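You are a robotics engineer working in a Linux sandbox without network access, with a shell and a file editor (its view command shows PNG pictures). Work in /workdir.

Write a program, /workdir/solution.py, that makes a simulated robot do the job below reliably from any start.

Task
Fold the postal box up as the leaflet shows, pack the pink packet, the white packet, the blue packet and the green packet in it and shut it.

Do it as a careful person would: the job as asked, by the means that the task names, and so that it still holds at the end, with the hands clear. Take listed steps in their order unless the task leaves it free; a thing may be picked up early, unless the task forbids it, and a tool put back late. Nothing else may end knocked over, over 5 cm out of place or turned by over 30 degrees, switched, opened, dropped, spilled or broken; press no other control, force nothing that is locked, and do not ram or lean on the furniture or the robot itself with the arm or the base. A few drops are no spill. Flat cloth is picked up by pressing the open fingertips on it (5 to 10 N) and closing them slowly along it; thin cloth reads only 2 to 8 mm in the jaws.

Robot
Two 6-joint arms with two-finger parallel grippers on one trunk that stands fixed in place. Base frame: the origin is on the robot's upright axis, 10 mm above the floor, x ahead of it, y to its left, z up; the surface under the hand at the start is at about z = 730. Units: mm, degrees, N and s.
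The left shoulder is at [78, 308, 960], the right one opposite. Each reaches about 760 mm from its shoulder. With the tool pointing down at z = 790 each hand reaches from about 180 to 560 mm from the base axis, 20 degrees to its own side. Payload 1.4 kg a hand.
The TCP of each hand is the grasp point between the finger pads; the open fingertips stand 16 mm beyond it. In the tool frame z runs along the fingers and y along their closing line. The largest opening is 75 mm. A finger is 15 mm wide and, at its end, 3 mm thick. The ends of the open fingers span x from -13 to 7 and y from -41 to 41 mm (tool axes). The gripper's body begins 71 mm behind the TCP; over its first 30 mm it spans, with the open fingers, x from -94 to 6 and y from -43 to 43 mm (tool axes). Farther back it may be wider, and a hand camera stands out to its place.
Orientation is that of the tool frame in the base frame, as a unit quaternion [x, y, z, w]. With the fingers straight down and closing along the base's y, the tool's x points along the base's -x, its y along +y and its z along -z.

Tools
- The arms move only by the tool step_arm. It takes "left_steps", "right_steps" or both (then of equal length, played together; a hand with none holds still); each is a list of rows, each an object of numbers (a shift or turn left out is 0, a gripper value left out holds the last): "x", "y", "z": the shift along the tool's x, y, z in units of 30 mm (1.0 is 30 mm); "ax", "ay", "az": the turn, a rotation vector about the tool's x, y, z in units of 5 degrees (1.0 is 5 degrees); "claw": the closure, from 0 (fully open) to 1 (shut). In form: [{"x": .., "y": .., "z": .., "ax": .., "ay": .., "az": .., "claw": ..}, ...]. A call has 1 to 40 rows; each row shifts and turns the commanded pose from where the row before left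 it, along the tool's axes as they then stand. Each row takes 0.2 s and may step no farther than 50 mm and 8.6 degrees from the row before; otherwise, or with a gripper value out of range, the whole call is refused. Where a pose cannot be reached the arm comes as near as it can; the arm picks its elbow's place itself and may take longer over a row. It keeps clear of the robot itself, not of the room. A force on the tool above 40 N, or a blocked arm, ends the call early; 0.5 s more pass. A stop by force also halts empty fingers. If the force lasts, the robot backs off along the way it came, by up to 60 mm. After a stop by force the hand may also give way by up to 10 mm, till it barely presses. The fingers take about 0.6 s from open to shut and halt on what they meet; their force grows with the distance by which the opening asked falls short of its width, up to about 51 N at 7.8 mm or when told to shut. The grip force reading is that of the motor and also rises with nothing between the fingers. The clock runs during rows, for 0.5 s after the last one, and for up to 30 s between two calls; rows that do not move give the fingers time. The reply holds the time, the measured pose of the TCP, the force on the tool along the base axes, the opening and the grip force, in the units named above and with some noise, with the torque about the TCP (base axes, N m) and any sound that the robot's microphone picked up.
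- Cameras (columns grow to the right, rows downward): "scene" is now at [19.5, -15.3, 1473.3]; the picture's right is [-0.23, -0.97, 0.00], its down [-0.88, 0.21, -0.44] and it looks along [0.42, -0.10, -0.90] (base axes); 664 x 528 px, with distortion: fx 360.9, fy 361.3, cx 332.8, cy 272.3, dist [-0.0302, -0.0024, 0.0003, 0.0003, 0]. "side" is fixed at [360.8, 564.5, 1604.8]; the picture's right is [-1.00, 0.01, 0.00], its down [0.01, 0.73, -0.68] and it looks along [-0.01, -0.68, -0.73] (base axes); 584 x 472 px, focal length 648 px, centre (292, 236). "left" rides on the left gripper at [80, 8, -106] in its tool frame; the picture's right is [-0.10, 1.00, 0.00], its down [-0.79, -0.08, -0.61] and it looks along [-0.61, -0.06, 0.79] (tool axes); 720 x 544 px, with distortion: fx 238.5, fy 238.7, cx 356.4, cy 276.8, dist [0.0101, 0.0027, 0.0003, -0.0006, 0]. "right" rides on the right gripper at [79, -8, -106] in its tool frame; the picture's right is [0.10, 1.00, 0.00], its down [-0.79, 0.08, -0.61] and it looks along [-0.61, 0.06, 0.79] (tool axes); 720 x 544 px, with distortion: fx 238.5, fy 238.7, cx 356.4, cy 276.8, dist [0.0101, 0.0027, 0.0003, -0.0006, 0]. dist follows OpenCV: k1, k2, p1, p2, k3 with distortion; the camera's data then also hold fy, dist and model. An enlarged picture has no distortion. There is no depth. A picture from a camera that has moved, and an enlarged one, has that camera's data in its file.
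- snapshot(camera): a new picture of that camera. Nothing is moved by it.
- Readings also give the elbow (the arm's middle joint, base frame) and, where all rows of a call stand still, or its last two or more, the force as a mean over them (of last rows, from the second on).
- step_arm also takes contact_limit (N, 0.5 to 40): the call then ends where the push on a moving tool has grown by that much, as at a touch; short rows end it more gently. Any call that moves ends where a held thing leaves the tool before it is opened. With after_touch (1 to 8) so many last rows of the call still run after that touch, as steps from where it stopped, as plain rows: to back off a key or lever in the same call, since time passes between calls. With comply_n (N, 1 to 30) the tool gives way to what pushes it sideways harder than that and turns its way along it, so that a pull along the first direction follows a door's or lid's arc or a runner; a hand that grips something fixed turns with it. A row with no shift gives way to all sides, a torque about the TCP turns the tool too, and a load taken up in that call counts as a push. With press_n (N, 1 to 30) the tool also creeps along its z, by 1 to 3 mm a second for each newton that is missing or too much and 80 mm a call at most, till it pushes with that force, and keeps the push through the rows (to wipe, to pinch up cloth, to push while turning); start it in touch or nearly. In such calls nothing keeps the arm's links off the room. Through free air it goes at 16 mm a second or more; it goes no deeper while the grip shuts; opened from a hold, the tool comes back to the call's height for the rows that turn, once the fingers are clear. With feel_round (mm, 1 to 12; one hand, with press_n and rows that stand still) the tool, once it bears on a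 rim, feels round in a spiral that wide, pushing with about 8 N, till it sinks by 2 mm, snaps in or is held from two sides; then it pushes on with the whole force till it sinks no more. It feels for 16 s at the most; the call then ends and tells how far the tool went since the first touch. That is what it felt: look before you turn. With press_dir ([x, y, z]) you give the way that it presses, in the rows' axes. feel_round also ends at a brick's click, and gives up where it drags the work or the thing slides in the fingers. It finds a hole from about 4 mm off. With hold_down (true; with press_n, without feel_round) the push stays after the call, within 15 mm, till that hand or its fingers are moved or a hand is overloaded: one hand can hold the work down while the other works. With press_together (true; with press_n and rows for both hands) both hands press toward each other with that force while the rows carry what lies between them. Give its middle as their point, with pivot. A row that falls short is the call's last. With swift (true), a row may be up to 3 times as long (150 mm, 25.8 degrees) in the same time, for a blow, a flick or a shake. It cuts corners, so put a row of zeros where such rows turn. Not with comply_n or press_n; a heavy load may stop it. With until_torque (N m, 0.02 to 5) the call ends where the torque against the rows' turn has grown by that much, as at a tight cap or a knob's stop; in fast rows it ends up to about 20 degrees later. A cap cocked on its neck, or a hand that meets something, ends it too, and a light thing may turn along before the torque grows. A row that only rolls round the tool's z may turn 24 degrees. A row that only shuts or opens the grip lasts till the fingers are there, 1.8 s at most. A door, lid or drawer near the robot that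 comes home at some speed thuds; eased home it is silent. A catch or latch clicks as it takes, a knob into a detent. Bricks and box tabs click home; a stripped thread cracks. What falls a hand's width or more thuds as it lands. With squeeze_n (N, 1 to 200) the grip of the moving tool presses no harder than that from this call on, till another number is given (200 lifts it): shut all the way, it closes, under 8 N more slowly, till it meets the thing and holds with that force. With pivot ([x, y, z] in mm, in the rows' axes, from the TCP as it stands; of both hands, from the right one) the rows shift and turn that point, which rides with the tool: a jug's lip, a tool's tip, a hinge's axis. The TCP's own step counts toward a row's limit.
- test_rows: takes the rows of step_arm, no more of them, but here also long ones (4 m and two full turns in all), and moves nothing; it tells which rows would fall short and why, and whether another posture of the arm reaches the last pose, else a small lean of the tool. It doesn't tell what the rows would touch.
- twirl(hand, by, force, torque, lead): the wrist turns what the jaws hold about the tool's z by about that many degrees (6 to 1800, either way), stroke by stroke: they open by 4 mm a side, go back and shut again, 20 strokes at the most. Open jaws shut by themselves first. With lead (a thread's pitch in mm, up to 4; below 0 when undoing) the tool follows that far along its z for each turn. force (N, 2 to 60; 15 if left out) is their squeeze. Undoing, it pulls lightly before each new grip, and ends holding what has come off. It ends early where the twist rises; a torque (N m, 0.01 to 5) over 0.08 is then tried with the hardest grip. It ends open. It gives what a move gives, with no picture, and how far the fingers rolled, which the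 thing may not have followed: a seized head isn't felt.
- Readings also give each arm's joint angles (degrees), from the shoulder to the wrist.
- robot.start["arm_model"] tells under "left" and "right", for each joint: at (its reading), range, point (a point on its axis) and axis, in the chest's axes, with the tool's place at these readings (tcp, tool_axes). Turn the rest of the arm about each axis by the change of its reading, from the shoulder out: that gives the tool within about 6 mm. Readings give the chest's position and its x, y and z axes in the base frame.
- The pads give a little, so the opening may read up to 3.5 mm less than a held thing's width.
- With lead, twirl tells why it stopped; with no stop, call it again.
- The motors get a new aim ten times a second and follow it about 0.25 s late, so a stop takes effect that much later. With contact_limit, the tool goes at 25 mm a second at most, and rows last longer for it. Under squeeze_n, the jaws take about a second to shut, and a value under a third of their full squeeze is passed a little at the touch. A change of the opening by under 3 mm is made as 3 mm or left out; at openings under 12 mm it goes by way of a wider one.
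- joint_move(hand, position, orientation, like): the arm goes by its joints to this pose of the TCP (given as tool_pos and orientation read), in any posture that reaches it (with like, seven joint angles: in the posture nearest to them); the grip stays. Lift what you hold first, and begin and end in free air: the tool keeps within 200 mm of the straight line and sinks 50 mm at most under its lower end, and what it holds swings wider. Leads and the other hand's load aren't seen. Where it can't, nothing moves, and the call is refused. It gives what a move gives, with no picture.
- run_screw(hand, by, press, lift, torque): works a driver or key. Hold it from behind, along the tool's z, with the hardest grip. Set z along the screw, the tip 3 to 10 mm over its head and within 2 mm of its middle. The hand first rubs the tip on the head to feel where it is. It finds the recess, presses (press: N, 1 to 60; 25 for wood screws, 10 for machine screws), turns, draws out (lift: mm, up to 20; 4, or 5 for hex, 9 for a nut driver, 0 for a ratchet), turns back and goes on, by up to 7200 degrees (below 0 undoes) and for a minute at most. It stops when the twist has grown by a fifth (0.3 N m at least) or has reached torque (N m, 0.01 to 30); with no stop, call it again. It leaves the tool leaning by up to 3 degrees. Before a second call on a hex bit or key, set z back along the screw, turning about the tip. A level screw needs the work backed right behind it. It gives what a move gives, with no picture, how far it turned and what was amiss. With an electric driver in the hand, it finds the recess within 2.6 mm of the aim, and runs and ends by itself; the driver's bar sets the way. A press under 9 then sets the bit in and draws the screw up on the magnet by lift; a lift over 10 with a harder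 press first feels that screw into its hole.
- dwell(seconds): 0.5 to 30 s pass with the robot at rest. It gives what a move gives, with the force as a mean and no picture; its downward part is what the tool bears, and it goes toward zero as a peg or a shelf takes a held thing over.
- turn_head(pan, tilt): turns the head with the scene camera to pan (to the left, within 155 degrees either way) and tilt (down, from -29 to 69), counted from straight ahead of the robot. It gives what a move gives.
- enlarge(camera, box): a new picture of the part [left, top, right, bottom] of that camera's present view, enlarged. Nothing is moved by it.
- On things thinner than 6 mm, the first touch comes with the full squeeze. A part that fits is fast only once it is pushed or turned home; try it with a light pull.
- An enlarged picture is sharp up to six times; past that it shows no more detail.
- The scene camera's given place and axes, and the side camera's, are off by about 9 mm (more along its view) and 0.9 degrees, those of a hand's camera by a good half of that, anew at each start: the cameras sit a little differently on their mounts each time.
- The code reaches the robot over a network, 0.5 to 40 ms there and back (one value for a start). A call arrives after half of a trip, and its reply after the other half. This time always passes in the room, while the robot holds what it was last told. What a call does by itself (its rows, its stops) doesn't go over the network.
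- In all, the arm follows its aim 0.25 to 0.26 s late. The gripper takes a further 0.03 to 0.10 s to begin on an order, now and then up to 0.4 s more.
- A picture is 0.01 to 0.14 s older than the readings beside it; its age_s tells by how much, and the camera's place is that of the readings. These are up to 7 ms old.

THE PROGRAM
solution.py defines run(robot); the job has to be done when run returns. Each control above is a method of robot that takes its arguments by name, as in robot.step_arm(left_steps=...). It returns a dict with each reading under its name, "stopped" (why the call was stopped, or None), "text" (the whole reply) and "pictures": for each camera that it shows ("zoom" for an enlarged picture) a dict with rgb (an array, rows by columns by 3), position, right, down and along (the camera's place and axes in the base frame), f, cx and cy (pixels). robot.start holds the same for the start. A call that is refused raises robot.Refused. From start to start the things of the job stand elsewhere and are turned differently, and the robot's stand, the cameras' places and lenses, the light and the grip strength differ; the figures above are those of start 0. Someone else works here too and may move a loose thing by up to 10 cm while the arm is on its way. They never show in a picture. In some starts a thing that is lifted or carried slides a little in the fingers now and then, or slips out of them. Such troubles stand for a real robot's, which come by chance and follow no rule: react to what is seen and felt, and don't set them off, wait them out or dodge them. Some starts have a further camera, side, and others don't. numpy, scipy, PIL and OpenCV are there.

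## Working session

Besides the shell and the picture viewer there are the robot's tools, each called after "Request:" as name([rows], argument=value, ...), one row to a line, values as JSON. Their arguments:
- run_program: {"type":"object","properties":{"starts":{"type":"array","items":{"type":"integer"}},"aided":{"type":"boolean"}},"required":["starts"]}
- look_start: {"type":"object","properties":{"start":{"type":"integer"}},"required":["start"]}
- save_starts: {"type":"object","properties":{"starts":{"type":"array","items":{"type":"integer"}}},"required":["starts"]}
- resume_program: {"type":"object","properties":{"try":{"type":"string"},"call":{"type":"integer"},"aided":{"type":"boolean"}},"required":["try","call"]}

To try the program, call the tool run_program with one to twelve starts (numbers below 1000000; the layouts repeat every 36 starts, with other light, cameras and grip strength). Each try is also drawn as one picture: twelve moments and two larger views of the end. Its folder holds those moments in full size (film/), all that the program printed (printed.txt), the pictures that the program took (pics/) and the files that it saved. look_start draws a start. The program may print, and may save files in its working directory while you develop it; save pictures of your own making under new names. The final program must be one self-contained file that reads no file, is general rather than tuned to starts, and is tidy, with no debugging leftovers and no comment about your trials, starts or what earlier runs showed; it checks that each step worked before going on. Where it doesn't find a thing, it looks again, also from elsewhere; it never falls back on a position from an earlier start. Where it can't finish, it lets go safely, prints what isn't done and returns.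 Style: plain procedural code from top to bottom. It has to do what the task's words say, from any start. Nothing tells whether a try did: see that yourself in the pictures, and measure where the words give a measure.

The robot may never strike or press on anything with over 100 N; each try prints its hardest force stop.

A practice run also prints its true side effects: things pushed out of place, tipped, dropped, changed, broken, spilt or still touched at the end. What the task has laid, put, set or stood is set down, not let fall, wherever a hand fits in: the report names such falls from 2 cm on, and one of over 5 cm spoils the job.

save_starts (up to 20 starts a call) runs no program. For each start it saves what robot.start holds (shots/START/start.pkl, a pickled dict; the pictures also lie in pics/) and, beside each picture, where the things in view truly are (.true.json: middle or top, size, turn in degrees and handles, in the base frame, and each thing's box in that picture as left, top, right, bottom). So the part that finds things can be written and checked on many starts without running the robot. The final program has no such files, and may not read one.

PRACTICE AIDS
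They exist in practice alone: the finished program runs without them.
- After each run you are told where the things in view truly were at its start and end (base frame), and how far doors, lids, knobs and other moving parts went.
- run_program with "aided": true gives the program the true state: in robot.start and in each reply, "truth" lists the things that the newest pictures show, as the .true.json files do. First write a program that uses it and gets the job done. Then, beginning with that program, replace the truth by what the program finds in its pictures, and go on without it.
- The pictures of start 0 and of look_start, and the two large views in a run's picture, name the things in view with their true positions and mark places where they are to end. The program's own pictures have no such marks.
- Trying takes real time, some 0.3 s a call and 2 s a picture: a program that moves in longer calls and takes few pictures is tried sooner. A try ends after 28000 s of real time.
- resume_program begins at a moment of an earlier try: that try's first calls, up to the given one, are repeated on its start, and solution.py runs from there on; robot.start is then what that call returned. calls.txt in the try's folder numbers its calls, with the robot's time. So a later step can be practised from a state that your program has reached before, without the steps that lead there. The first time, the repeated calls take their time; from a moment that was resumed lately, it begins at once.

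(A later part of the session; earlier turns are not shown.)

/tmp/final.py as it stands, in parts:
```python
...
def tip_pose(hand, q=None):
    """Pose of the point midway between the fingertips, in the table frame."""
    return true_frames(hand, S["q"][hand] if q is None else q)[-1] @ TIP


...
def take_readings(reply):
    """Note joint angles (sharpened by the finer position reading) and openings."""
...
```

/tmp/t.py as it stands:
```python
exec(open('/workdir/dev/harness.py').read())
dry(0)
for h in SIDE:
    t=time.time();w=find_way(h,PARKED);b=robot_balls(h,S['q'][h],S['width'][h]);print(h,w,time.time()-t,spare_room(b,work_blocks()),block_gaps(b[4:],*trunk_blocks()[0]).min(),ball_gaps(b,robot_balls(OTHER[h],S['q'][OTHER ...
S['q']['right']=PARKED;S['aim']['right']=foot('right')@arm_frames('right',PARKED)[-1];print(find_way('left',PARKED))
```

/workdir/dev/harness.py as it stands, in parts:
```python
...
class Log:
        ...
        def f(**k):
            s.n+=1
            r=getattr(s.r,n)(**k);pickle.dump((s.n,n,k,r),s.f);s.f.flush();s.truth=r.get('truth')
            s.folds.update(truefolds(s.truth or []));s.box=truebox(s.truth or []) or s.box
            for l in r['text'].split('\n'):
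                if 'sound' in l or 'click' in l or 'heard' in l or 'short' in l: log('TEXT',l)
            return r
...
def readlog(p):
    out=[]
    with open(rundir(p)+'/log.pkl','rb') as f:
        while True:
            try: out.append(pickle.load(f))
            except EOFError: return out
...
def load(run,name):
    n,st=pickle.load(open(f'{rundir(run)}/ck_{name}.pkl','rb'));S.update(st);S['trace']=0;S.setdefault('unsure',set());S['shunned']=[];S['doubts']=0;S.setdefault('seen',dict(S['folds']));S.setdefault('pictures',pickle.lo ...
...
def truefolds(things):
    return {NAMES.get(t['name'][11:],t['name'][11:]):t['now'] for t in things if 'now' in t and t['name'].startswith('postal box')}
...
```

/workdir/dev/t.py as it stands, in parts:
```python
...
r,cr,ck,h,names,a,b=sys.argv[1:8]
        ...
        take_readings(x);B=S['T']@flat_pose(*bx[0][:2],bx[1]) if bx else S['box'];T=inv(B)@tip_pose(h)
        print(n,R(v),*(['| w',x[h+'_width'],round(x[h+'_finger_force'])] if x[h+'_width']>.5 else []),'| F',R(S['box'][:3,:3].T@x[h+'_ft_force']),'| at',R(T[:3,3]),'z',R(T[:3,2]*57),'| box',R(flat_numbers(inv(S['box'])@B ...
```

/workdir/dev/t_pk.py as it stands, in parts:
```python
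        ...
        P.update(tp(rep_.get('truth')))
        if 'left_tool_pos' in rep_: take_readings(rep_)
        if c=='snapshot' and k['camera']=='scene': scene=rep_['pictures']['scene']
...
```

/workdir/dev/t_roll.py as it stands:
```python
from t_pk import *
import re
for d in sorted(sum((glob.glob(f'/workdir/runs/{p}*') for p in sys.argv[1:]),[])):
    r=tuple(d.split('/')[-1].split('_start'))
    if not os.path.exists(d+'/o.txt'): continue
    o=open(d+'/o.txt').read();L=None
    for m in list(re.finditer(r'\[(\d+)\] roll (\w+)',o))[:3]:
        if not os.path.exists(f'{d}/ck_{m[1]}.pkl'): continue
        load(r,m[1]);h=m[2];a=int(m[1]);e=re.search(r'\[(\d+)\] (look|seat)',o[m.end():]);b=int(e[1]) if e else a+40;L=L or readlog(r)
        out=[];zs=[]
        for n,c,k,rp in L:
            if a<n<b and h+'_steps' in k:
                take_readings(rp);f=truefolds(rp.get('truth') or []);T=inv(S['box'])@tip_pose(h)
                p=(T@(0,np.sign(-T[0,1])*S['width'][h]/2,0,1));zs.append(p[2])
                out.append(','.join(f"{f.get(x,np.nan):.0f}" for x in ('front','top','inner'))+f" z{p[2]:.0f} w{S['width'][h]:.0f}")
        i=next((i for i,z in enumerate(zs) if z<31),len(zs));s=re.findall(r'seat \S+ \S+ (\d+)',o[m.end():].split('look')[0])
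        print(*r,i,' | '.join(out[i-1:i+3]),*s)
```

Request:
run_program(starts=[110,114,116,117,135,147,159,167,176,177], aided=true)

```text
start 110: the program ran to its end; ended at 2286 s after 1091 calls; force stops 2, the hardest at 40 N; side effects: none; picture: runs/109_start110/film.png
truly, at the start (base frame, mm): postal box middle [347.0, -154.0, 734.0], turned 125.0 degrees; packet middle [621.0, -57.0, 746.0], turned 31.0 degrees; postal box inside top [346.0, -155.0, 736.0], turned 125.0 degrees; packet middle [583.0, 131.0, 742.0], turned 118.0 degrees; packet middle [474.0, 100.0, 743.0], turned 55.0 degrees; packet middle [536.0, 34.0, 747.0], turned -24.0 degrees; postal box right side middle [272.0, -47.0, 734.0], turned to 0.0 degrees (shut 90.0, open 0.0); postal box back wall middle [253.0, -221.0, 734.0], turned to -0.0 degrees (shut 90.0, open 0.0); postal box right back ear middle [178.0, -114.0, 734.0], turned to 0.0 degrees (shut 90.0, open 0.0); postal box front wall middle [442.0, -87.0, 734.0], turned to -0.0 degrees (shut 90.0, open 0.0); postal box right front ear middle [368.0, 21.0, 734.0], turned to -0.0 degrees (shut 90.0, open 0.0); postal box wall top middle [464.0, -71.0, 734.0], turned to -0.0 degrees (shut 90.0, open 0.0); postal box left side middle [423.0, -261.0, 734.0], turned to 0.0 degrees (shut 90.0, open 0.0); postal box inner wall middle [486.0, -56.0, 734.0], turned to 0.0 degrees (shut 90.0, open 0.0); postal box left back ear middle [329.0, -327.0, 734.0], turned to 0.0 degrees (shut 90.0, open 0.0); postal box lid middle [163.0, -284.0, 734.0], turned to 0.0 degrees (shut 90.0, open 0.0)
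truly, at the end (base frame, mm): postal box middle [447.0, -25.0, 734.0], turned 175.0 degrees; packet middle [411.0, 4.0, 749.0], turned -4.0 degrees; postal box inside top [446.0, -27.0, 736.0], turned 175.0 degrees; packet middle [398.0, -64.0, 745.0], turned 174.0 degrees; packet middle [491.0, -8.0, 746.0], turned -6.0 degrees; packet middle [490.0, -73.0, 750.0], turned -6.0 degrees
truly, parts that move: postal box right side turns from 90 (shut) to 0 (open) degrees: 0 at the start, 0 to 140 on the way, 90.1 at the end; postal box back wall turns from 90 (shut) to 0 (open) degrees: -0 at the start, -3 to 90.5 on the way, 87.4 at the end; postal box right back ear turns from 90 (shut) to 0 (open) degrees: 0 at the start, -11.4 to 156.5 on the way, 89.4 at the end; postal box front wall turns from 90 (shut) to 0 (open) degrees: -0 at the start, -0.1 to 93.8 on the way, 89.5 at the end; postal box right front ear turns from 90 (shut) to 0 (open) degrees: -0 at the start, -11.4 to 146.4 on the way, 89.6 at the end; postal box wall top turns from 90 (shut) to 0 (open) degrees: -0 at the start, -0 to 96.2 on the way, 80.3 at the end; postal box left side turns from 90 (shut) to 0 (open) degrees: 0 at the start, 0 to 136 on the way, 89.3 at the end; postal box inner wall turns from 90 (shut) to 0 (open) degrees: 0 at the start, 0 to 108.2 on the way, 98.8 at the end

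start 114: the program ran to its end; ended at 1988 s after 962 calls; force stops 1, the hardest at 53 N; side effects: none; picture: runs/109_start114/film.png
truly, at the start (base frame, mm): postal box middle [334.0, -33.0, 741.0], turned 138.0 degrees; packet middle [469.0, 264.0, 752.0], turned -15.0 degrees; postal box inside top [332.0, -34.0, 742.0], turned 138.0 degrees; packet middle [389.0, 200.0, 749.0], turned -23.0 degrees; packet middle [624.0, 167.0, 750.0], turned -82.0 degrees; packet middle [547.0, 107.0, 753.0], turned -123.0 degrees; postal box back wall middle [256.0, -118.0, 741.0], turned to -0.0 degrees (shut 90.0, open 0.0); postal box right back ear middle [160.0, -30.0, 741.0], turned to 0.0 degrees (shut 90.0, open 0.0); postal box right side middle [237.0, 55.0, 741.0], turned to 0.0 degrees (shut 90.0, open 0.0); postal box right front ear middle [316.0, 142.0, 741.0], turned to -0.0 degrees (shut 90.0, open 0.0); postal box lid middle [181.0, -200.0, 741.0], turned to 0.0 degrees (shut 90.0, open 0.0); postal box left back ear middle [352.0, -206.0, 741.0], turned to 0.0 degrees (shut 90.0, open 0.0); postal box left side middle [430.0, -121.0, 741.0], turned to 0.0 degrees (shut 90.0, open 0.0); postal box front wall middle [412.0, 53.0, 741.0], turned to -0.0 degrees (shut 90.0, open 0.0); postal box right lid wing middle [90.0, -121.0, 741.0], turned to 0.0 degrees (shut 90.0, open 0.0); postal box wall top middle [430.0, 73.0, 741.0], turned to -0.0 degrees (shut 90.0, open 0.0)
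truly, at the end (base frame, mm): postal box middle [544.0, 92.0, 741.0], turned 143.0 degrees; packet middle [521.0, 136.0, 755.0], turned -38.0 degrees; postal box inside top [543.0, 90.0, 742.0], turned 143.0 degrees; packet middle [476.0, 82.0, 752.0], turned -38.0 degrees; packet middle [591.0, 86.0, 753.0], turned -37.0 degrees; packet middle [552.0, 28.0, 756.0], turned 143.0 degrees; plywood divider middle [45.0, -681.0, 798.0], turned -129.0 degrees; plywood divider middle [21.0, -710.0, 798.0], turned -129.0 degrees; plywood divider middle [-3.0, -740.0, 798.0], turned -129.0 degrees
truly, parts that move: postal box back wall turns from 90 (shut) to 0 (open) degrees: -0 at the start, -1.3 to 90.5 on the way, 87.4 at the end; postal box right back ear turns from 90 (shut) to 0 (open) degrees: 0 at the start, -9.7 to 157.2 on the way, 89.4 at the end; postal box right side turns from 90 (shut) to 0 (open) degrees: 0 at the start, 0 to 139.2 on the way, 89.6 at the end; postal box right front ear turns from 90 (shut) to 0 (open) degrees: -0 at the start, -9.7 to 146.9 on the way, 89.6 at the end; postal box lid turns from 90 (shut) to 0 (open) degrees: 0 at the start, -1.4 to 93 on the way, 93 at the end; postal box left back ear turns from 90 (shut) to 0 (open) degrees: 0 at the start, -5.9 to 159.3 on the way, 89.6 at the end; postal box left side turns from 90 (shut) to 0 (open) degrees: 0 at the start, 0 to 137.4 on the way, 89.3 at the end; postal box front wall turns from 90 (shut) to 0 (open) degrees: -0 at the start, -0.8 to 94.4 on the way, 89.5 at the end

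start 116: the program ran to its end; ended at 2704 s after 1274 calls; force stops 2, the hardest at 40 N; side effects: none; picture: runs/109_start116/film.png
truly, at the start (base frame, mm): postal box middle [350.0, -239.0, 733.0], turned 123.0 degrees; packet middle [563.0, 90.0, 744.0], turned -38.0 degrees; postal box inside top [349.0, -240.0, 734.0], turned 123.0 degrees; packet middle [549.0, -143.0, 741.0], turned -55.0 degrees; packet middle [385.0, 14.0, 742.0], turned -159.0 degrees; packet middle [615.0, -47.0, 745.0], turned -60.0 degrees; postal box right side middle [278.0, -129.0, 733.0], turned to 0.0 degrees (shut 90.0, open 0.0); postal box right back ear middle [182.0, -193.0, 733.0], turned to 0.0 degrees (shut 90.0, open 0.0); postal box back wall middle [253.0, -302.0, 733.0], turned to -0.0 degrees (shut 90.0, open 0.0); postal box right front ear middle [377.0, -65.0, 733.0], turned to -0.0 degrees (shut 90.0, open 0.0); postal box front wall middle [447.0, -175.0, 733.0], turned to -0.0 degrees (shut 90.0, open 0.0); postal box right lid wing middle [92.0, -263.0, 733.0], turned to 0.0 degrees (shut 90.0, open 0.0); postal box lid middle [161.0, -363.0, 733.0], turned to 0.0 degrees (shut 90.0, open 0.0); postal box wall top middle [470.0, -160.0, 733.0], turned to -0.0 degrees (shut 90.0, open 0.0); postal box left side middle [422.0, -348.0, 733.0], turned to 0.0 degrees (shut 90.0, open 0.0); postal box left back ear middle [325.0, -411.0, 733.0], turned to 0.0 degrees (shut 90.0, open 0.0)
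truly, at the end (base frame, mm): postal box middle [478.0, 28.0, 733.0], turned 137.0 degrees; packet middle [461.0, 76.0, 747.0], turned -45.0 degrees; postal box inside top [477.0, 27.0, 734.0], turned 137.0 degrees; packet middle [517.0, 1.0, 744.0], turned -50.0 degrees; packet middle [410.0, 19.0, 745.0], turned 138.0 degrees; packet middle [471.0, -49.0, 748.0], turned -44.0 degrees; postal box leaflet middle [534.0, -478.0, 864.0], turned -146.0 degrees
truly, parts that move: postal box right side turns from 90 (shut) to 0 (open) degrees: 0 at the start, 0 to 137.6 on the way, 90.3 at the end; postal box right back ear turns from 90 (shut) to 0 (open) degrees: 0 at the start, -6.4 to 156.8 on the way, 89.4 at the end; postal box back wall turns from 90 (shut) to 0 (open) degrees: -0 at the start, -2.3 to 90.5 on the way, 87.5 at the end; postal box right front ear turns from 90 (shut) to 0 (open) degrees: -0 at the start, -6.4 to 147.1 on the way, 89.6 at the end; postal box front wall turns from 90 (shut) to 0 (open) degrees: -0 at the start, -0.4 to 90.6 on the way, 89.5 at the end; postal box right lid wing turns from 90 (shut) to 0 (open) degrees: 0 at the start, 0 to 171.4 on the way, 87.9 at the end; postal box lid turns from 90 (shut) to 0 (open) degrees: 0 at the start, -2.1 to 94 on the way, 94 at the end; postal box wall top turns from 90 (shut) to 0 (open) degrees: -0 at the start, -0.1 to 89.2 on the way, 78.2 at the end

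start 117: the program ran to its end; ended at 2548 s after 1274 calls; force stops 0; side effects: none; picture: runs/109_start117/film.png
truly, at the start (base frame, mm): postal box middle [406.0, -64.0, 745.0], turned 131.0 degrees; packet middle [562.0, 372.0, 756.0], turned 66.0 degrees; postal box inside top [405.0, -65.0, 746.0], turned 131.0 degrees; packet middle [530.0, 161.0, 753.0], turned -115.0 degrees; packet middle [645.0, 309.0, 754.0], turned -176.0 degrees; packet middle [632.0, 150.0, 757.0], turned -120.0 degrees; postal box right back ear middle [234.0, -42.0, 745.0], turned to 0.0 degrees (shut 90.0, open 0.0); postal box back wall middle [319.0, -141.0, 745.0], turned to -0.0 degrees (shut 90.0, open 0.0); postal box right side middle [320.0, 34.0, 745.0], turned to 0.0 degrees (shut 90.0, open 0.0); postal box right lid wing middle [154.0, -124.0, 745.0], turned to 0.0 degrees (shut 90.0, open 0.0); postal box lid middle [236.0, -213.0, 745.0], turned to 0.0 degrees (shut 90.0, open 0.0); postal box right front ear middle [409.0, 111.0, 745.0], turned to -0.0 degrees (shut 90.0, open 0.0); postal box left back ear middle [405.0, -238.0, 745.0], turned to 0.0 degrees (shut 90.0, open 0.0); postal box front wall middle [493.0, 12.0, 745.0], turned to -0.0 degrees (shut 90.0, open 0.0); postal box left side middle [492.0, -163.0, 745.0], turned to 0.0 degrees (shut 90.0, open 0.0); postal box left lid wing middle [313.0, -306.0, 745.0], turned to 0.0 degrees (shut 90.0, open 0.0)
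truly, at the end (base frame, mm): postal box middle [432.0, 41.0, 745.0], turned 167.0 degrees; packet middle [481.0, 55.0, 760.0], turned -13.0 degrees; postal box inside top [432.0, 39.0, 746.0], turned 167.0 degrees; packet middle [392.0, 75.0, 756.0], turned -13.0 degrees; packet middle [378.0, 6.0, 757.0], turned 168.0 degrees; packet middle [467.0, -14.0, 761.0], turned 179.0 degrees; plywood divider middle [145.0, -718.0, 802.0], turned -123.0 degrees; plywood divider middle [124.0, -750.0, 802.0], turned -123.0 degrees; plywood divider middle [103.0, -782.0, 802.0], turned -123.0 degrees
truly, parts that move: postal box right back ear turns from 90 (shut) to 0 (open) degrees: 0 at the start, -9.5 to 155.8 on the way, 89.6 at the end; postal box back wall turns from 90 (shut) to 0 (open) degrees: -0 at the start, -2 to 90.5 on the way, 87.4 at the end; postal box right side turns from 90 (shut) to 0 (open) degrees: 0 at the start, 0 to 139.1 on the way, 89.4 at the end; postal box right lid wing turns from 90 (shut) to 0 (open) degrees: 0 at the start, 0 to 172 on the way, 90.8 at the end; postal box lid turns from 90 (shut) to 0 (open) degrees: 0 at the start, -1.5 to 93.5 on the way, 93.5 at the end; postal box right front ear turns from 90 (shut) to 0 (open) degrees: -0 at the start, -9.5 to 146.9 on the way, 89.6 at the end; postal box left back ear turns from 90 (shut) to 0 (open) degrees: 0 at the start, -8.2 to 162.6 on the way, 89.7 at the end; postal box front wall turns from 90 (shut) to 0 (open) degrees: -0 at the start, -0.1 to 93.1 on the way, 89.5 at the end

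start 135: the program ran to its end; ended at 2244 s after 1081 calls; force stops 0; side effects: none; picture: runs/109_start135/film.png
truly, at the start (base frame, mm): postal box middle [285.0, -223.0, 735.0], turned 147.0 degrees; packet middle [486.0, 28.0, 747.0], turned 55.0 degrees; postal box inside top [284.0, -224.0, 737.0], turned 147.0 degrees; packet middle [625.0, -200.0, 743.0], turned 106.0 degrees; packet middle [587.0, 90.0, 744.0], turned 25.0 degrees; packet middle [649.0, -70.0, 748.0], turned 41.0 degrees; postal box front wall middle [348.0, -125.0, 735.0], turned to -0.0 degrees (shut 90.0, open 0.0); postal box left side middle [395.0, -293.0, 735.0], turned to 0.0 degrees (shut 90.0, open 0.0); postal box wall top middle [363.0, -102.0, 735.0], turned to -0.0 degrees (shut 90.0, open 0.0); postal box left front ear middle [459.0, -194.0, 735.0], turned to -0.0 degrees (shut 90.0, open 0.0); postal box back wall middle [223.0, -320.0, 735.0], turned to -0.0 degrees (shut 90.0, open 0.0); postal box inner wall middle [377.0, -80.0, 735.0], turned to 0.0 degrees (shut 90.0, open 0.0); postal box right side middle [175.0, -152.0, 735.0], turned to 0.0 degrees (shut 90.0, open 0.0); postal box left back ear middle [333.0, -390.0, 735.0], turned to 0.0 degrees (shut 90.0, open 0.0); postal box right front ear middle [239.0, -53.0, 735.0], turned to -0.0 degrees (shut 90.0, open 0.0); postal box right back ear middle [113.0, -249.0, 735.0], turned to 0.0 degrees (shut 90.0, open 0.0)
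truly, at the end (base frame, mm): postal box middle [464.0, 32.0, 735.0], turned 161.0 degrees; packet middle [427.0, 67.0, 750.0], turned -20.0 degrees; postal box inside top [464.0, 30.0, 737.0], turned 161.0 degrees; packet middle [400.0, -1.0, 746.0], turned 161.0 degrees; packet middle [486.0, -30.0, 747.0], turned -18.0 degrees; packet middle [509.0, 34.0, 751.0], turned -20.0 degrees; postal box leaflet middle [422.0, -534.0, 866.0], turned -135.0 degrees
truly, parts that move: postal box front wall turns from 90 (shut) to 0 (open) degrees: -0 at the start, -0.7 to 94.6 on the way, 89.5 at the end; postal box left side turns from 90 (shut) to 0 (open) degrees: 0 at the start, 0 to 136.1 on the way, 89.2 at the end; postal box wall top turns from 90 (shut) to 0 (open) degrees: -0 at the start, -0 to 97.4 on the way, 81.2 at the end; postal box left front ear turns from 90 (shut) to 0 (open) degrees: -0 at the start, -3.2 to 147.3 on the way, 89.6 at the end; postal box back wall turns from 90 (shut) to 0 (open) degrees: -0 at the start, -4.1 to 90.5 on the way, 87.4 at the end; postal box inner wall turns from 90 (shut) to 0 (open) degrees: 0 at the start, -0.1 to 108.9 on the way, 97.9 at the end; postal box right side turns from 90 (shut) to 0 (open) degrees: 0 at the start, 0 to 138.2 on the way, 89.4 at the end; postal box left back ear turns from 90 (shut) to 0 (open) degrees: 0 at the start, -3.2 to 157.5 on the way, 89.4 at the end

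start 147: the program ran to its end; ended at 2313 s after 1154 calls; force stops 1, the hardest at 40 N; side effects: none; picture: runs/109_start147/film.png
truly, at the start (base frame, mm): postal box middle [407.0, -233.0, 741.0], turned 129.0 degrees; packet middle [664.0, -62.0, 753.0], turned 45.0 degrees; postal box inside top [406.0, -235.0, 743.0], turned 129.0 degrees; packet middle [428.0, 60.0, 749.0], turned -97.0 degrees; packet middle [631.0, 66.0, 750.0], turned 52.0 degrees; packet middle [574.0, -23.0, 754.0], turned -71.0 degrees; postal box right side middle [325.0, -131.0, 741.0], turned to 0.0 degrees (shut 90.0, open 0.0); postal box right back ear middle [235.0, -203.0, 741.0], turned to 0.0 degrees (shut 90.0, open 0.0); postal box right front ear middle [417.0, -58.0, 741.0], turned to -0.0 degrees (shut 90.0, open 0.0); postal box back wall middle [316.0, -306.0, 741.0], turned to -0.0 degrees (shut 90.0, open 0.0); postal box right lid wing middle [152.0, -282.0, 741.0], turned to 0.0 degrees (shut 90.0, open 0.0); postal box front wall middle [497.0, -161.0, 741.0], turned to -0.0 degrees (shut 90.0, open 0.0); postal box wall top middle [519.0, -144.0, 741.0], turned to -0.0 degrees (shut 90.0, open 0.0); postal box lid middle [230.0, -374.0, 741.0], turned to 0.0 degrees (shut 90.0, open 0.0); postal box inner wall middle [540.0, -128.0, 741.0], turned to 0.0 degrees (shut 90.0, open 0.0); postal box left side middle [488.0, -336.0, 741.0], turned to 0.0 degrees (shut 90.0, open 0.0)
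truly, at the end (base frame, mm): postal box middle [435.0, -5.0, 741.0], turned 172.0 degrees; packet middle [400.0, 21.0, 756.0], turned -9.0 degrees; postal box inside top [435.0, -7.0, 743.0], turned 172.0 degrees; packet middle [471.0, -58.0, 752.0], turned -14.0 degrees; packet middle [389.0, -44.0, 753.0], turned 1.0 degrees; packet middle [491.0, 14.0, 757.0], turned -8.0 degrees; postal box leaflet middle [509.0, -490.0, 872.0], turned -142.0 degrees
truly, parts that move: postal box right side turns from 90 (shut) to 0 (open) degrees: 0 at the start, 0 to 138.6 on the way, 90.6 at the end; postal box right back ear turns from 90 (shut) to 0 (open) degrees: 0 at the start, -8.5 to 160.5 on the way, 89.5 at the end; postal box right front ear turns from 90 (shut) to 0 (open) degrees: -0 at the start, -8.5 to 145.7 on the way, 89.6 at the end; postal box back wall turns from 90 (shut) to 0 (open) degrees: -0 at the start, -1.9 to 90.5 on the way, 87.5 at the end; postal box right lid wing turns from 90 (shut) to 0 (open) degrees: 0 at the start, 0 to 172 on the way, 92.1 at the end; postal box front wall turns from 90 (shut) to 0 (open) degrees: -0 at the start, -0.3 to 93.9 on the way, 89.5 at the end; postal box wall top turns from 90 (shut) to 0 (open) degrees: -0 at the start, -0 to 94.8 on the way, 79.1 at the end; postal box lid turns from 90 (shut) to 0 (open) degrees: 0 at the start, -1.6 to 94.6 on the way, 94.6 at the end

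start 159: the program ran to its end; ended at 236 s after 137 calls; force stops 0; side effects: none; picture: runs/109_start159/film.png
truly, at the start (base frame, mm): postal box middle [442.0, -260.0, 742.0], turned -168.0 degrees; packet middle [287.0, 184.0, 754.0], turned 170.0 degrees; postal box inside top [443.0, -262.0, 744.0], turned -168.0 degrees; packet middle [412.0, 109.0, 751.0], turned 137.0 degrees; packet middle [617.0, 105.0, 752.0], turned -92.0 degrees; packet middle [512.0, 67.0, 755.0], turned 83.0 degrees; postal box right front ear middle [289.0, -174.0, 742.0], turned to -0.0 degrees (shut 90.0, open 0.0); postal box right side middle [315.0, -288.0, 742.0], turned to 0.0 degrees (shut 90.0, open 0.0); postal box front wall middle [417.0, -147.0, 742.0], turned to -0.0 degrees (shut 90.0, open 0.0); link lead middle [330.0, 422.0, 744.0]; postal box wall top middle [411.0, -120.0, 742.0], turned to -0.0 degrees (shut 90.0, open 0.0); postal box inner wall middle [406.0, -94.0, 742.0], turned to 0.0 degrees (shut 90.0, open 0.0); link plug middle [430.0, 460.0, 748.0], turned -83.0 degrees; link lead middle [343.0, 308.0, 744.0]; postal box right back ear middle [340.0, -401.0, 742.0], turned to 0.0 degrees (shut 90.0, open 0.0); link plug middle [436.0, 408.0, 748.0], turned -83.0 degrees
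truly, at the end (base frame, mm): postal box middle [409.0, -274.0, 743.0], turned -163.0 degrees; packet middle [287.0, 184.0, 754.0], turned 170.0 degrees; postal box inside top [410.0, -275.0, 744.0], turned -163.0 degrees; packet middle [412.0, 109.0, 751.0], turned 137.0 degrees; packet middle [617.0, 105.0, 752.0], turned -92.0 degrees; packet middle [512.0, 67.0, 755.0], turned 83.0 degrees; postal box right back ear middle [320.0, -423.0, 743.0], turned to 0.1 degrees (shut 90.0, open 0.0); postal box right lid wing middle [363.0, -529.0, 743.0], turned to 0.0 degrees (shut 90.0, open 0.0); link lead middle [330.0, 422.0, 744.0]; postal box right side middle [285.0, -313.0, 743.0], turned to 0.0 degrees (shut 90.0, open 0.0); link plug middle [430.0, 460.0, 748.0], turned -83.0 degrees; postal box back wall middle [444.0, -384.0, 743.0], turned to 0.0 degrees (shut 90.0, open 0.0); postal box lid middle [477.0, -489.0, 742.0], turned to -0.0 degrees (shut 90.0, open 0.0); link plug middle [436.0, 408.0, 748.0], turned -83.0 degrees; link lead middle [343.0, 308.0, 744.0]; link plug middle [444.0, 346.0, 748.0], turned -83.0 degrees
truly, parts that move: postal box right front ear turns from 90 (shut) to 0 (open) degrees: -0 at the start, -0 to -0 on the way, -0 at the end; postal box right side turns from 90 (shut) to 0 (open) degrees: 0 at the start, 0 to 0 on the way, 0 at the end; postal box front wall turns from 90 (shut) to 0 (open) degrees: -0 at the start, -0 to 0.8 on the way, 0.8 at the end; postal box wall top turns from 90 (shut) to 0 (open) degrees: -0 at the start, -0 to -0 on the way, -0 at the end; postal box inner wall turns from 90 (shut) to 0 (open) degrees: 0 at the start, 0 to 0 on the way, -0 at the end; postal box right back ear turns from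 90 (shut) to 0 (open) degrees: 0 at the start, 0 to 0.1 on the way, 0.1 at the end; postal box back wall turns from 90 (shut) to 0 (open) degrees: -0 at the start, -0 to -0 on the way, 0 at the end; postal box left front ear turns from 90 (shut) to 0 (open) degrees: -0 at the start, -0 to -0 on the way, 0 at the end

start 167: the program ran to its end; ended at 2207 s after 1108 calls; force stops 0; side effects: none; picture: runs/109_start167/film.png
truly, at the start (base frame, mm): postal box middle [322.0, -225.0, 735.0], turned 96.0 degrees; packet middle [668.0, 9.0, 746.0], turned 146.0 degrees; postal box inside top [320.0, -225.0, 736.0], turned 96.0 degrees; packet middle [460.0, 20.0, 743.0], turned -98.0 degrees; packet middle [552.0, -52.0, 744.0], turned 20.0 degrees; packet middle [660.0, -213.0, 747.0], turned -30.0 degrees; postal box back wall middle [207.0, -237.0, 735.0], turned to -0.0 degrees (shut 90.0, open 0.0); postal box left side middle [335.0, -355.0, 735.0], turned to 0.0 degrees (shut 90.0, open 0.0); postal box left back ear middle [221.0, -366.0, 735.0], turned to 0.0 degrees (shut 90.0, open 0.0); postal box front wall middle [437.0, -213.0, 735.0], turned to -0.0 degrees (shut 90.0, open 0.0); postal box right side middle [308.0, -95.0, 735.0], turned to 0.0 degrees (shut 90.0, open 0.0); postal box wall top middle [464.0, -210.0, 735.0], turned to -0.0 degrees (shut 90.0, open 0.0); postal box left front ear middle [452.0, -343.0, 735.0], turned to -0.0 degrees (shut 90.0, open 0.0); postal box right back ear middle [194.0, -107.0, 735.0], turned to 0.0 degrees (shut 90.0, open 0.0); postal box inner wall middle [491.0, -207.0, 735.0], turned to -0.0 degrees (shut 90.0, open 0.0); postal box lid middle [97.0, -248.0, 735.0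], turned to 0.0 degrees (shut 90.0, open 0.0)
truly, at the end (base frame, mm): postal box middle [459.0, -70.0, 735.0], turned 167.0 degrees; packet middle [430.0, -37.0, 749.0], turned 170.0 degrees; postal box inside top [459.0, -72.0, 736.0], turned 167.0 degrees; packet middle [509.0, -55.0, 746.0], turned -15.0 degrees; packet middle [489.0, -128.0, 747.0], turned -14.0 degrees; packet middle [412.0, -108.0, 750.0], turned -15.0 degrees; postal box leaflet middle [490.0, -568.0, 866.0], turned -140.0 degrees
truly, parts that move: postal box back wall turns from 90 (shut) to 0 (open) degrees: -0 at the start, -0.2 to 90.5 on the way, 87.5 at the end; postal box left side turns from 90 (shut) to 0 (open) degrees: 0 at the start, 0 to 135.2 on the way, 89.6 at the end; postal box left back ear turns from 90 (shut) to 0 (open) degrees: 0 at the start, -1.8 to 161.5 on the way, 89.8 at the end; postal box front wall turns from 90 (shut) to 0 (open) degrees: -0 at the start, -0.9 to 95.2 on the way, 89.5 at the end; postal box right side turns from 90 (shut) to 0 (open) degrees: 0 at the start, 0 to 139.1 on the way, 90.6 at the end; postal box wall top turns from 90 (shut) to 0 (open) degrees: -0 at the start, -0 to 107.4 on the way, 79.8 at the end; postal box left front ear turns from 90 (shut) to 0 (open) degrees: -0 at the start, -1.8 to 146.3 on the way, 89.6 at the end; postal box right back ear turns from 90 (shut) to 0 (open) degrees: 0 at the start, -9.5 to 162.3 on the way, 89.5 at the end

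start 176: the program ran to its end; ended at 1838 s after 916 calls; force stops 2, the hardest at 141 N; side effects: none; picture: runs/109_start176/film.png
truly, at the start (base frame, mm): postal box middle [484.0, -273.0, 749.0], turned -177.0 degrees; packet middle [406.0, 177.0, 761.0], turned 61.0 degrees; postal box inside top [484.0, -275.0, 751.0], turned -177.0 degrees; packet middle [414.0, -19.0, 757.0], turned 80.0 degrees; packet middle [475.0, 67.0, 758.0], turned -33.0 degrees; packet middle [599.0, 100.0, 762.0], turned 126.0 degrees; postal box right front ear middle [348.0, -163.0, 749.0], turned to -0.0 degrees (shut 90.0, open 0.0); postal box right side middle [354.0, -280.0, 749.0], turned to 0.0 degrees (shut 90.0, open 0.0); postal box front wall middle [478.0, -158.0, 749.0], turned to -0.0 degrees (shut 90.0, open 0.0); postal box wall top middle [477.0, -130.0, 749.0], turned to -0.0 degrees (shut 90.0, open 0.0); postal box inner wall middle [475.0, -104.0, 749.0], turned to 0.0 degrees (shut 90.0, open 0.0); link lead middle [498.0, 370.0, 751.0]; postal box right back ear middle [360.0, -395.0, 749.0], turned to 0.0 degrees (shut 90.0, open 0.0); link lead middle [476.0, 257.0, 751.0]; postal box back wall middle [490.0, -389.0, 749.0], turned to -0.0 degrees (shut 90.0, open 0.0); postal box left front ear middle [609.0, -150.0, 749.0], turned to -0.0 degrees (shut 90.0, open 0.0)
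truly, at the end (base frame, mm): postal box middle [454.0, -183.0, 749.0], turned 172.0 degrees; packet middle [406.0, 177.0, 761.0], turned 61.0 degrees; postal box inside top [454.0, -184.0, 751.0], turned 172.0 degrees; packet middle [257.0, -668.0, 757.0], turned -63.0 degrees; packet middle [475.0, 67.0, 758.0], turned -33.0 degrees; packet middle [599.0, 100.0, 762.0], turned 126.0 degrees; postal box right lid wing middle [321.0, -395.0, 768.0], turned to 90.9 degrees (shut 90.0, open 0.0); postal box lid flap middle [408.0, -503.0, 766.0], turned to 57.6 degrees (shut 90.0, open 0.0); postal box lid middle [422.0, -407.0, 749.0], turned to 0.0 degrees (shut 90.0, open 0.0); postal box right back ear middle [362.0, -262.0, 774.0], turned to 83.1 degrees (shut 90.0, open 0.0); postal box back wall middle [438.0, -297.0, 749.0], turned to -0.0 degrees (shut 90.0, open 0.0); link lead middle [498.0, 370.0, 751.0]; postal box left lid wing middle [540.0, -427.0, 754.0], turned to 14.3 degrees (shut 90.0, open 0.0); postal box left back ear middle [520.0, -284.0, 773.0], turned to 83.7 degrees (shut 90.0, open 0.0); postal box right side middle [348.0, -167.0, 773.0], turned to 88.8 degrees (shut 90.0, open 0.0); link lead middle [476.0, 257.0, 751.0]
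truly, parts that move: postal box right front ear turns from 90 (shut) to 0 (open) degrees: -0 at the start, -7.4 to 146.1 on the way, 89.6 at the end; postal box right side turns from 90 (shut) to 0 (open) degrees: 0 at the start, 0 to 138.1 on the way, 88.8 at the end; postal box front wall turns from 90 (shut) to 0 (open) degrees: -0 at the start, -0.1 to 90.5 on the way, 89.5 at the end; postal box wall top turns from 90 (shut) to 0 (open) degrees: -0 at the start, -0.1 to 94.8 on the way, 80.1 at the end; postal box inner wall turns from 90 (shut) to 0 (open) degrees: 0 at the start, -0.4 to 110 on the way, 99 at the end; postal box right back ear turns from 90 (shut) to 0 (open) degrees: 0 at the start, -7.3 to 156.8 on the way, 83.1 at the end; postal box back wall turns from 90 (shut) to 0 (open) degrees: -0 at the start, -2.2 to 1.2 on the way, -0 at the end; postal box left front ear turns from 90 (shut) to 0 (open) degrees: -0 at the start, -3.8 to 148.9 on the way, 89.6 at the end

start 177: the program ran to its end; ended at 2600 s after 1321 calls; force stops 0; side effects: none; picture: runs/109_start177/film.png
truly, at the start (base frame, mm): postal box middle [272.0, -282.0, 746.0], turned 96.0 degrees; packet middle [599.0, 2.0, 758.0], turned -99.0 degrees; postal box inside top [271.0, -283.0, 748.0], turned 96.0 degrees; packet middle [476.0, -39.0, 754.0], turned 167.0 degrees; packet middle [591.0, -113.0, 755.0], turned 19.0 degrees; packet middle [559.0, -225.0, 759.0], turned -49.0 degrees; postal box front wall middle [388.0, -271.0, 746.0], turned to -0.0 degrees (shut 90.0, open 0.0); postal box wall top middle [415.0, -269.0, 746.0], turned to -0.0 degrees (shut 90.0, open 0.0); postal box inner wall middle [442.0, -266.0, 746.0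], turned to 0.0 degrees (shut 90.0, open 0.0); postal box left side middle [285.0, -413.0, 746.0], turned to 0.0 degrees (shut 90.0, open 0.0); postal box right side middle [260.0, -152.0, 746.0], turned to 0.0 degrees (shut 90.0, open 0.0); postal box left front ear middle [402.0, -401.0, 746.0], turned to -0.0 degrees (shut 90.0, open 0.0); postal box right front ear middle [377.0, -141.0, 746.0], turned to -0.0 degrees (shut 90.0, open 0.0); postal box back wall middle [157.0, -294.0, 746.0], turned to -0.0 degrees (shut 90.0, open 0.0); postal box left back ear middle [170.0, -424.0, 746.0], turned to 0.0 degrees (shut 90.0, open 0.0); postal box right back ear middle [145.0, -164.0, 746.0], turned to 0.0 degrees (shut 90.0, open 0.0)
truly, at the end (base frame, mm): postal box middle [562.0, -28.0, 746.0], turned 153.0 degrees; packet middle [534.0, 16.0, 761.0], turned -27.0 degrees; postal box inside top [561.0, -30.0, 748.0], turned 153.0 degrees; packet middle [219.0, -686.0, 754.0], turned 119.0 degrees; packet middle [636.0, -250.0, 755.0], turned 5.0 degrees; packet middle [213.0, -667.0, 778.0], turned -63.0 degrees; postal box leaflet middle [488.0, -539.0, 877.0], turned -156.0 degrees; postal box lid flap middle [426.0, -297.0, 850.0], turned to 51.6 degrees (shut 90.0, open 0.0); postal box right lid wing middle [375.0, -170.0, 817.0], turned to 87.7 degrees (shut 90.0, open 0.0); postal box lid middle [464.0, -221.0, 799.0], turned to -1.9 degrees (shut 90.0, open 0.0)
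truly, parts that move: postal box front wall turns from 90 (shut) to 0 (open) degrees: -0 at the start, -0.1 to 93.3 on the way, 89.5 at the end; postal box wall top turns from 90 (shut) to 0 (open) degrees: -0 at the start, -0 to 96.9 on the way, 79.4 at the end; postal box inner wall turns from 90 (shut) to 0 (open) degrees: 0 at the start, 0 to 110.3 on the way, 99.6 at the end; postal box left side turns from 90 (shut) to 0 (open) degrees: 0 at the start, 0 to 137.8 on the way, 88.7 at the end; postal box right side turns from 90 (shut) to 0 (open) degrees: 0 at the start, 0 to 140.2 on the way, 89.9 at the end; postal box left front ear turns from 90 (shut) to 0 (open) degrees: -0 at the start, -6.9 to 146.5 on the way, 89.6 at the end; postal box right front ear turns from 90 (shut) to 0 (open) degrees: -0 at the start, -12 to 145.3 on the way, 89.6 at the end; postal box back wall turns from 90 (shut) to 0 (open) degrees: -0 at the start, -2.4 to 90.5 on the way, 24.1 at the end
```

```bash
cd /workdir; dev/s 109 159 | cut -c1-700; dev/s 109 176 | tail -1 | cut -c1-1500; dev/s 109 177 | tail -1 | cut -c1-1000; grep -h "STOPPED" runs/109*/o.txt | grep -v "left the tool" | cut -c1-130
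```

```text
109_start159 blank 89 leaflet [746 -272 -86] 135 cal left 11 24 cal right 11 29 moved [-0 -0 0] liftR59 LS 1; liftR59 LS 11; liftR59 STOPPED@130 stopped in row 4 right hand: the arm was blocked; the commanded pose is now the measured o STOPPED@135 out of reach approached as far as the arm can: row 28 row 28: joint 4 at its end 1 is at t STOPPED@136 out of reach approached as far as the arm can: row 1 row 1: joint 4 at its end 1 is at the STOPPED@137 out of reach approached as far as the arm can: row 1 row 1: joint 4 at its end 1 is at the GIVEUP@137 the right arm finds no free way
 place[450 -210 84] 40 tow LS 89; liftR59 flap 11; liftR59 flap 23; liftR59 flap 38; nipR59 flap 59; liftR45 RW 6; liftR45 RW 21; liftR39 RW 35; nipR52 RW 68; nipR59 RW 91; liftR54 LW 0; liftR54 STOPPED@909 stopped in row 4 right hand: the arm was blocked; the commanded pose is now the measured o STOPPED@914 out of reach approached as far as the arm can: row 28 row 28: joint 4 at its end 1 is at t STOPPED@915 out of reach approached as far as the arm can: row 1 row 1: joint 4 at its end 1 is at the STOPPED@916 out of reach approached as far as the arm can: row 1 row 1: joint 4 at its end 1 is at the GIVEUP@916 the right arm finds no free way
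 faint scene blue 34 green 39 faint left green 34 faint scene green 39 faint left green 12 faint scene green 39 faint left green 15 faint scene green 40 faint left green 0 faint scene green 39 faint left green 0 faint scene green 39 faint left green 0 faint scene green 40 faint right green 11 faint scene green 37 faint right green 10 there pink [1 -0 -0]  grip pink left 53 43 way 26 69 put pink 43 [-0 1 2] faint scene blue 36 green 39 faint left green 33 faint scene green 38 faint left green 12 faint scene green 38 faint left green 15 faint scene green 39 faint left green 0 faint scene green 39 faint left green 0 faint scene green 39 faint left green 0 faint scene green 39 faint right green 10 faint scene green 37 faint right green 6  faint scene blue 52 green 40 faint left green 34 faint scene green 40 faint left green 11 faint scene green 39 faint left green 15 faint scene green 39 faint left green 0 faint scene green 39 faint left green 0 faint scene green 39 faint left green 0 fain
[569] STOPPED out of reach, approached as far as the arm can: row 6 (row 6: the arm would meet the other arm; short by 8.0 mm and 
[593] STOPPED stopped in row 2 (left hand): the force on the tool passed its limit at 40 N (the readings are from after the stop);
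[601] STOPPED stopped in row 3 (right hand): the force on the tool passed its limit at 40 N (the readings are from after the stop)
[554] STOPPED stopped in row 5 (left hand): the force on the tool passed its limit at 53 N (the readings are from after the stop);
[628] STOPPED stopped in row 2 (right hand): the force on the tool passed its limit at 40 N (the readings are from after the stop)
[643] STOPPED stopped in row 4 (left hand): the force on the tool passed its limit at 40 N (the readings are from after the stop);
[927] STOPPED stopped in row 4 (right hand): the arm was blocked (hand on something outside); the commanded pose is now the measur
[947] STOPPED stopped in row 4 (right hand): the arm was blocked; the commanded pose is now the measured one
[620] STOPPED out of reach, approached as far as the arm can: row 1 (row 1: the arm can't take that pose from this posture; short 
[120] STOPPED stopped in row 1 (right hand): the force on the tool passed its limit at 40 N (the readings are from after the stop)
[130] STOPPED stopped in row 4 (right hand): the arm was blocked; the commanded pose is now the measured one
[135] STOPPED out of reach, approached as far as the arm can: row 28 (row 28: joint 4 at its end (1 is at the shoulder); short by 
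[136] STOPPED out of reach, approached as far as the arm can: row 1 (row 1: joint 4 at its end (1 is at the shoulder); short by 7.
[137] STOPPED out of reach, approached as far as the arm can: row 1 (row 1: joint 4 at its end (1 is at the shoulder); short by 5.
[171] STOPPED stopped in row 3 (right hand): the force on the tool passed its limit at 40 N (the readings are from after the stop)
[663] STOPPED stopped in row 3 (left hand): the force on the tool passed its limit at 141 N (the readings are from after the stop)
[909] STOPPED stopped in row 4 (right hand): the arm was blocked; the commanded pose is now the measured one
[914] STOPPED out of reach, approached as far as the arm can: row 28 (row 28: joint 4 at its end (1 is at the shoulder); short by 
[915] STOPPED out of reach, approached as far as the arm can: row 1 (row 1: joint 4 at its end (1 is at the shoulder); short by 7.
[916] STOPPED out of reach, approached as far as the arm can: row 1 (row 1: joint 4 at its end (1 is at the shoulder); short by 6.
```

```bash
cd /workdir && cat dev/t.py | head -12; dev/s 109 176 600 700 | cut -c1-500; cd dev; cat > t_calls.py <<'EOF'
from t_pk import *
# t_calls.py run start ck a b folds
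r=(sys.argv[1],sys.argv[2]);load(r,sys.argv[3]);a,b=int(sys.argv[4]),int(sys.argv[5]);names=sys.argv[6].replace('_',' ').split(',')
for n,c,k,rp in readlog(r):
    if a<=n<=b and 'left_tool_pos' in rp:
        take_readings(rp);f=truefolds(rp.get('truth') or []);h='left' if 'left_steps' in k else 'right';T=inv(S['box'])@tip_pose(h)
        print(n,h[0],len(k.get(h+'_steps',())),','.join(f"{f.get(x,np.nan):.0f}" for x in names),T[:3,3].round(),f"w{S['width'][h]:.0f}",'F',(S['box'][:3,:3].T@rp[h+'_ft_force']).round(),*(['q',S['q'][h].round()] if len(sys.argv)>7 else []),(rp['stopped'] or '')[:18])
EOF
c=$(grep "\] roll" ../runs/109_start176/o.txt | head -1 | sed 's/\[\([0-9]*\).*/\1/'); python3 t_calls.py 109 176 $c 658 666 front,top,inner
```

```text
# python3 dev/t.py run ckrun ck hand folds a b
exec(open('/workdir/dev/harness.py').read())
r,cr,ck,h,names,a,b=sys.argv[1:8]
P=lambda s:tuple(s.split(',')) if ',' in s else s
load(P(cr),ck)
R=lambda v:' '.join(f'{x:.0f}' for x in v)
for n,c,k,x in readlog(P(r)):
    f=truefolds(x.get('truth') or []);v=[f.get(a.replace('_',' '),np.nan) for a in names.split(',')];bx=truebox(x.get('truth') or [])
    if int(a)<=n<=int(b) and h+'_steps' in k:
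        take_readings(x);B=S['T']@flat_pose(*bx[0][:2],bx[1]) if bx else S['box'];T=inv(B)@tip_pose(h)
        print(n,R(v),*(['| w',x[h+'_width'],round(x[h+'_finger_force'])] if x[h+'_width']>.5 else []),'| F',R(S['box'][:3,:3].T@x[h+'_ft_force']),'| at',R(T[:3,3]),'z',R(T[:3,2]*57),'| box',R(flat_numbers(inv(S['box'])@B)),bx and bx[2],(x["stopped"] or '')[30:60])
109_start176 front 45 top 11/4 inner 19/24; leadL25 front 31/27 inner 21; rollL40 STOPPED@663 stopped in row 3 left hand: the force on the tool passed its limit at 141 N the readings a seat 13 3 78 heard: click click seat 14 2 80 front 89 inner 102 LBE 90/84; <5@697 1422s>
 place[450 -210 84] 40 tow
658 l 3 73,75,39 [82. 41. 49.] w43 F [ 2.  7. 15.] 
659 l 3 75,75,42 [82. 41. 47.] w36 F [ 3.  4. 23.] 
660 l 3 75,73,44 [81. 42. 47.] w34 F [ 3.  4. 24.] 
661 l 3 75,73,44 [81. 43. 45.] w34 F [ 5.  8. 26.] 
662 r 3 75,73,44 [-60. -41.   3.] w0 F [ 4. -1. 16.] 
663 l 3 87,87,46 [79. 46.  8.] w45 F [ 1. -1.  0.] stopped in row 3 (
664 r 3 87,87,46 [-56. -41.   4.] w0 F [-4.  3. 14.] 
665 l 3 89,92,66 [82. 48.  7.] w28 F [ 1. -7.  2.] 
666 l 3 89,74,93 [86. 48.  9.] w20 F [ 0.  0. -0.] stopped in row 3 (
```

```bash
cd /workdir/dev && python3 t_roll.py 109 | cut -c1-140; for s in 176 114; do c=$(grep "\] roll" ../runs/109_start$s/o.txt | head -1 | sed 's/\[\([0-9]*\).*/\1/'); python3 t_calls.py 109 $s $c $((c+10)) $((c+25)) front,top,inner,left_front_ear,right_front_ear,left_side,right_side | grep " l " | cut -c1-75; done
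```

```text
109 110 13 80,67,57 z43 w35 | 88,96,52 z7 w34 | 88,78,81 z7 w26 | 88,78,81 z7 w26 75 79 80
109 114 13 83,80,43 z41 w35 | 90,98,50 z15 w32 | 90,97,59 z14 w27 | 90,97,59 z14 w27 69 77 79
109 116 10 81,56,55 z47 w46 | 87,85,59 z4 w43 | 88,87,71 z6 w27 | 89,80,88 z6 w19 69 68 71 73
109 117 11 83,79,46 z37 w43 | 88,89,57 z17 w34 | 90,96,59 z17 w26 | 89,89,73 z17 w21 77 79
109 135 11 83,88,27 z45 w43 | 88,97,44 z23 w35 | 88,97,48 z18 w35 | 89,97,62 z12 w26 78 81
109 147 12 80,75,44 z43 w36 | 88,86,62 z8 w34 | 88,86,62 z5 w34 | 90,92,68 z7 w25 76 79
109 167 14 83,78,43 z42 w35 | 88,93,52 z7 w44 | 88,83,75 z12 w28 | 88,85,74 z13 w27 79
109 176 14 75,73,44 z44 w34 | 87,87,46 z8 w45 | 89,92,66 z7 w28 | 89,74,93 z9 w20 78 80
109 177 11 83,81,40 z40 w46 | 88,97,52 z8 w35 | 88,80,79 z9 w27 | 89,78,90 z13 w19 75 79 79
652 l 3 71,49,24,84,84,77,78 [90. 40. 68.] w49 F [ 8. -5.  2.] 
653 l 3 75,49,24,85,86,77,78 [85. 41. 66.] w49 F [4. 4. 5.] 
655 l 3 77,53,30,90,89,78,78 [83. 40. 61.] w46 F [ 3. -4.  7.] 
656 l 3 77,54,30,90,89,78,78 [81. 41. 60.] w46 F [ 4.  6. 13.] 
657 l 3 84,55,37,100,99,81,81 [75. 41. 56.] w46 F [ 1. -1.  9.] 
658 l 3 73,75,39,88,88,89,89 [82. 41. 49.] w43 F [ 2.  7. 15.] 
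659 l 3 75,75,42,89,89,90,90 [82. 41. 47.] w36 F [ 3.  4. 23.] 
660 l 3 75,73,44,89,89,90,90 [81. 42. 47.] w34 F [ 3.  4. 24.] 
661 l 3 75,73,44,89,89,90,90 [81. 43. 45.] w34 F [ 5.  8. 26.] 
663 l 3 87,87,46,89,89,89,89 [79. 46.  8.] w45 F [ 1. -1.  0.] stopped in r
665 l 3 89,92,66,90,90,89,89 [82. 48.  7.] w28 F [ 1. -7.  2.] 
666 l 3 89,74,93,90,90,88,88 [86. 48.  9.] w20 F [ 0.  0. -0.] stopped in r
529 l 3 74,59,15,87,85,75,78 [ 87. -27.  61.] w49 F [ 8. -9. -1.] 
530 l 3 80,59,15,96,92,76,78 [ 81. -28.  60.] w49 F [ 6. -8. -1.] 
532 l 3 84,64,19,104,99,80,81 [ 79. -28.  56.] w46 F [ 3. -9.  2.] 
533 l 3 84,64,19,104,99,80,81 [ 78. -27.  56.] w46 F [1. 2. 3.] 
534 l 3 80,84,22,99,94,89,89 [ 83. -27.  48.] w46 F [ 0. -4.  4.] 
535 l 3 79,83,31,96,92,92,90 [ 80. -27.  45.] w43 F [0. 4. 8.] 
536 l 3 82,81,37,93,90,92,90 [ 80. -26.  44.] w35 F [ 1. -3. 15.] 
537 l 3 83,80,43,92,90,91,90 [ 78. -26.  41.] w35 F [ 3.  0. 15.] 
538 l 3 90,98,50,90,90,90,90 [ 74. -22.  15.] w32 F [ 3. -1. 10.] 
540 l 3 90,97,59,90,90,90,90 [ 78. -23.  14.] w27 F [-1. -0. -1.] stopped i
541 l 1 90,97,59,90,90,90,90 [ 79. -23.  14.] w27 F [-1. -7.  1.] 
543 l 3 89,80,87,90,90,88,88 [ 82. -22.  14.] w18 F [ 0.  0. -0.] stopped i
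```

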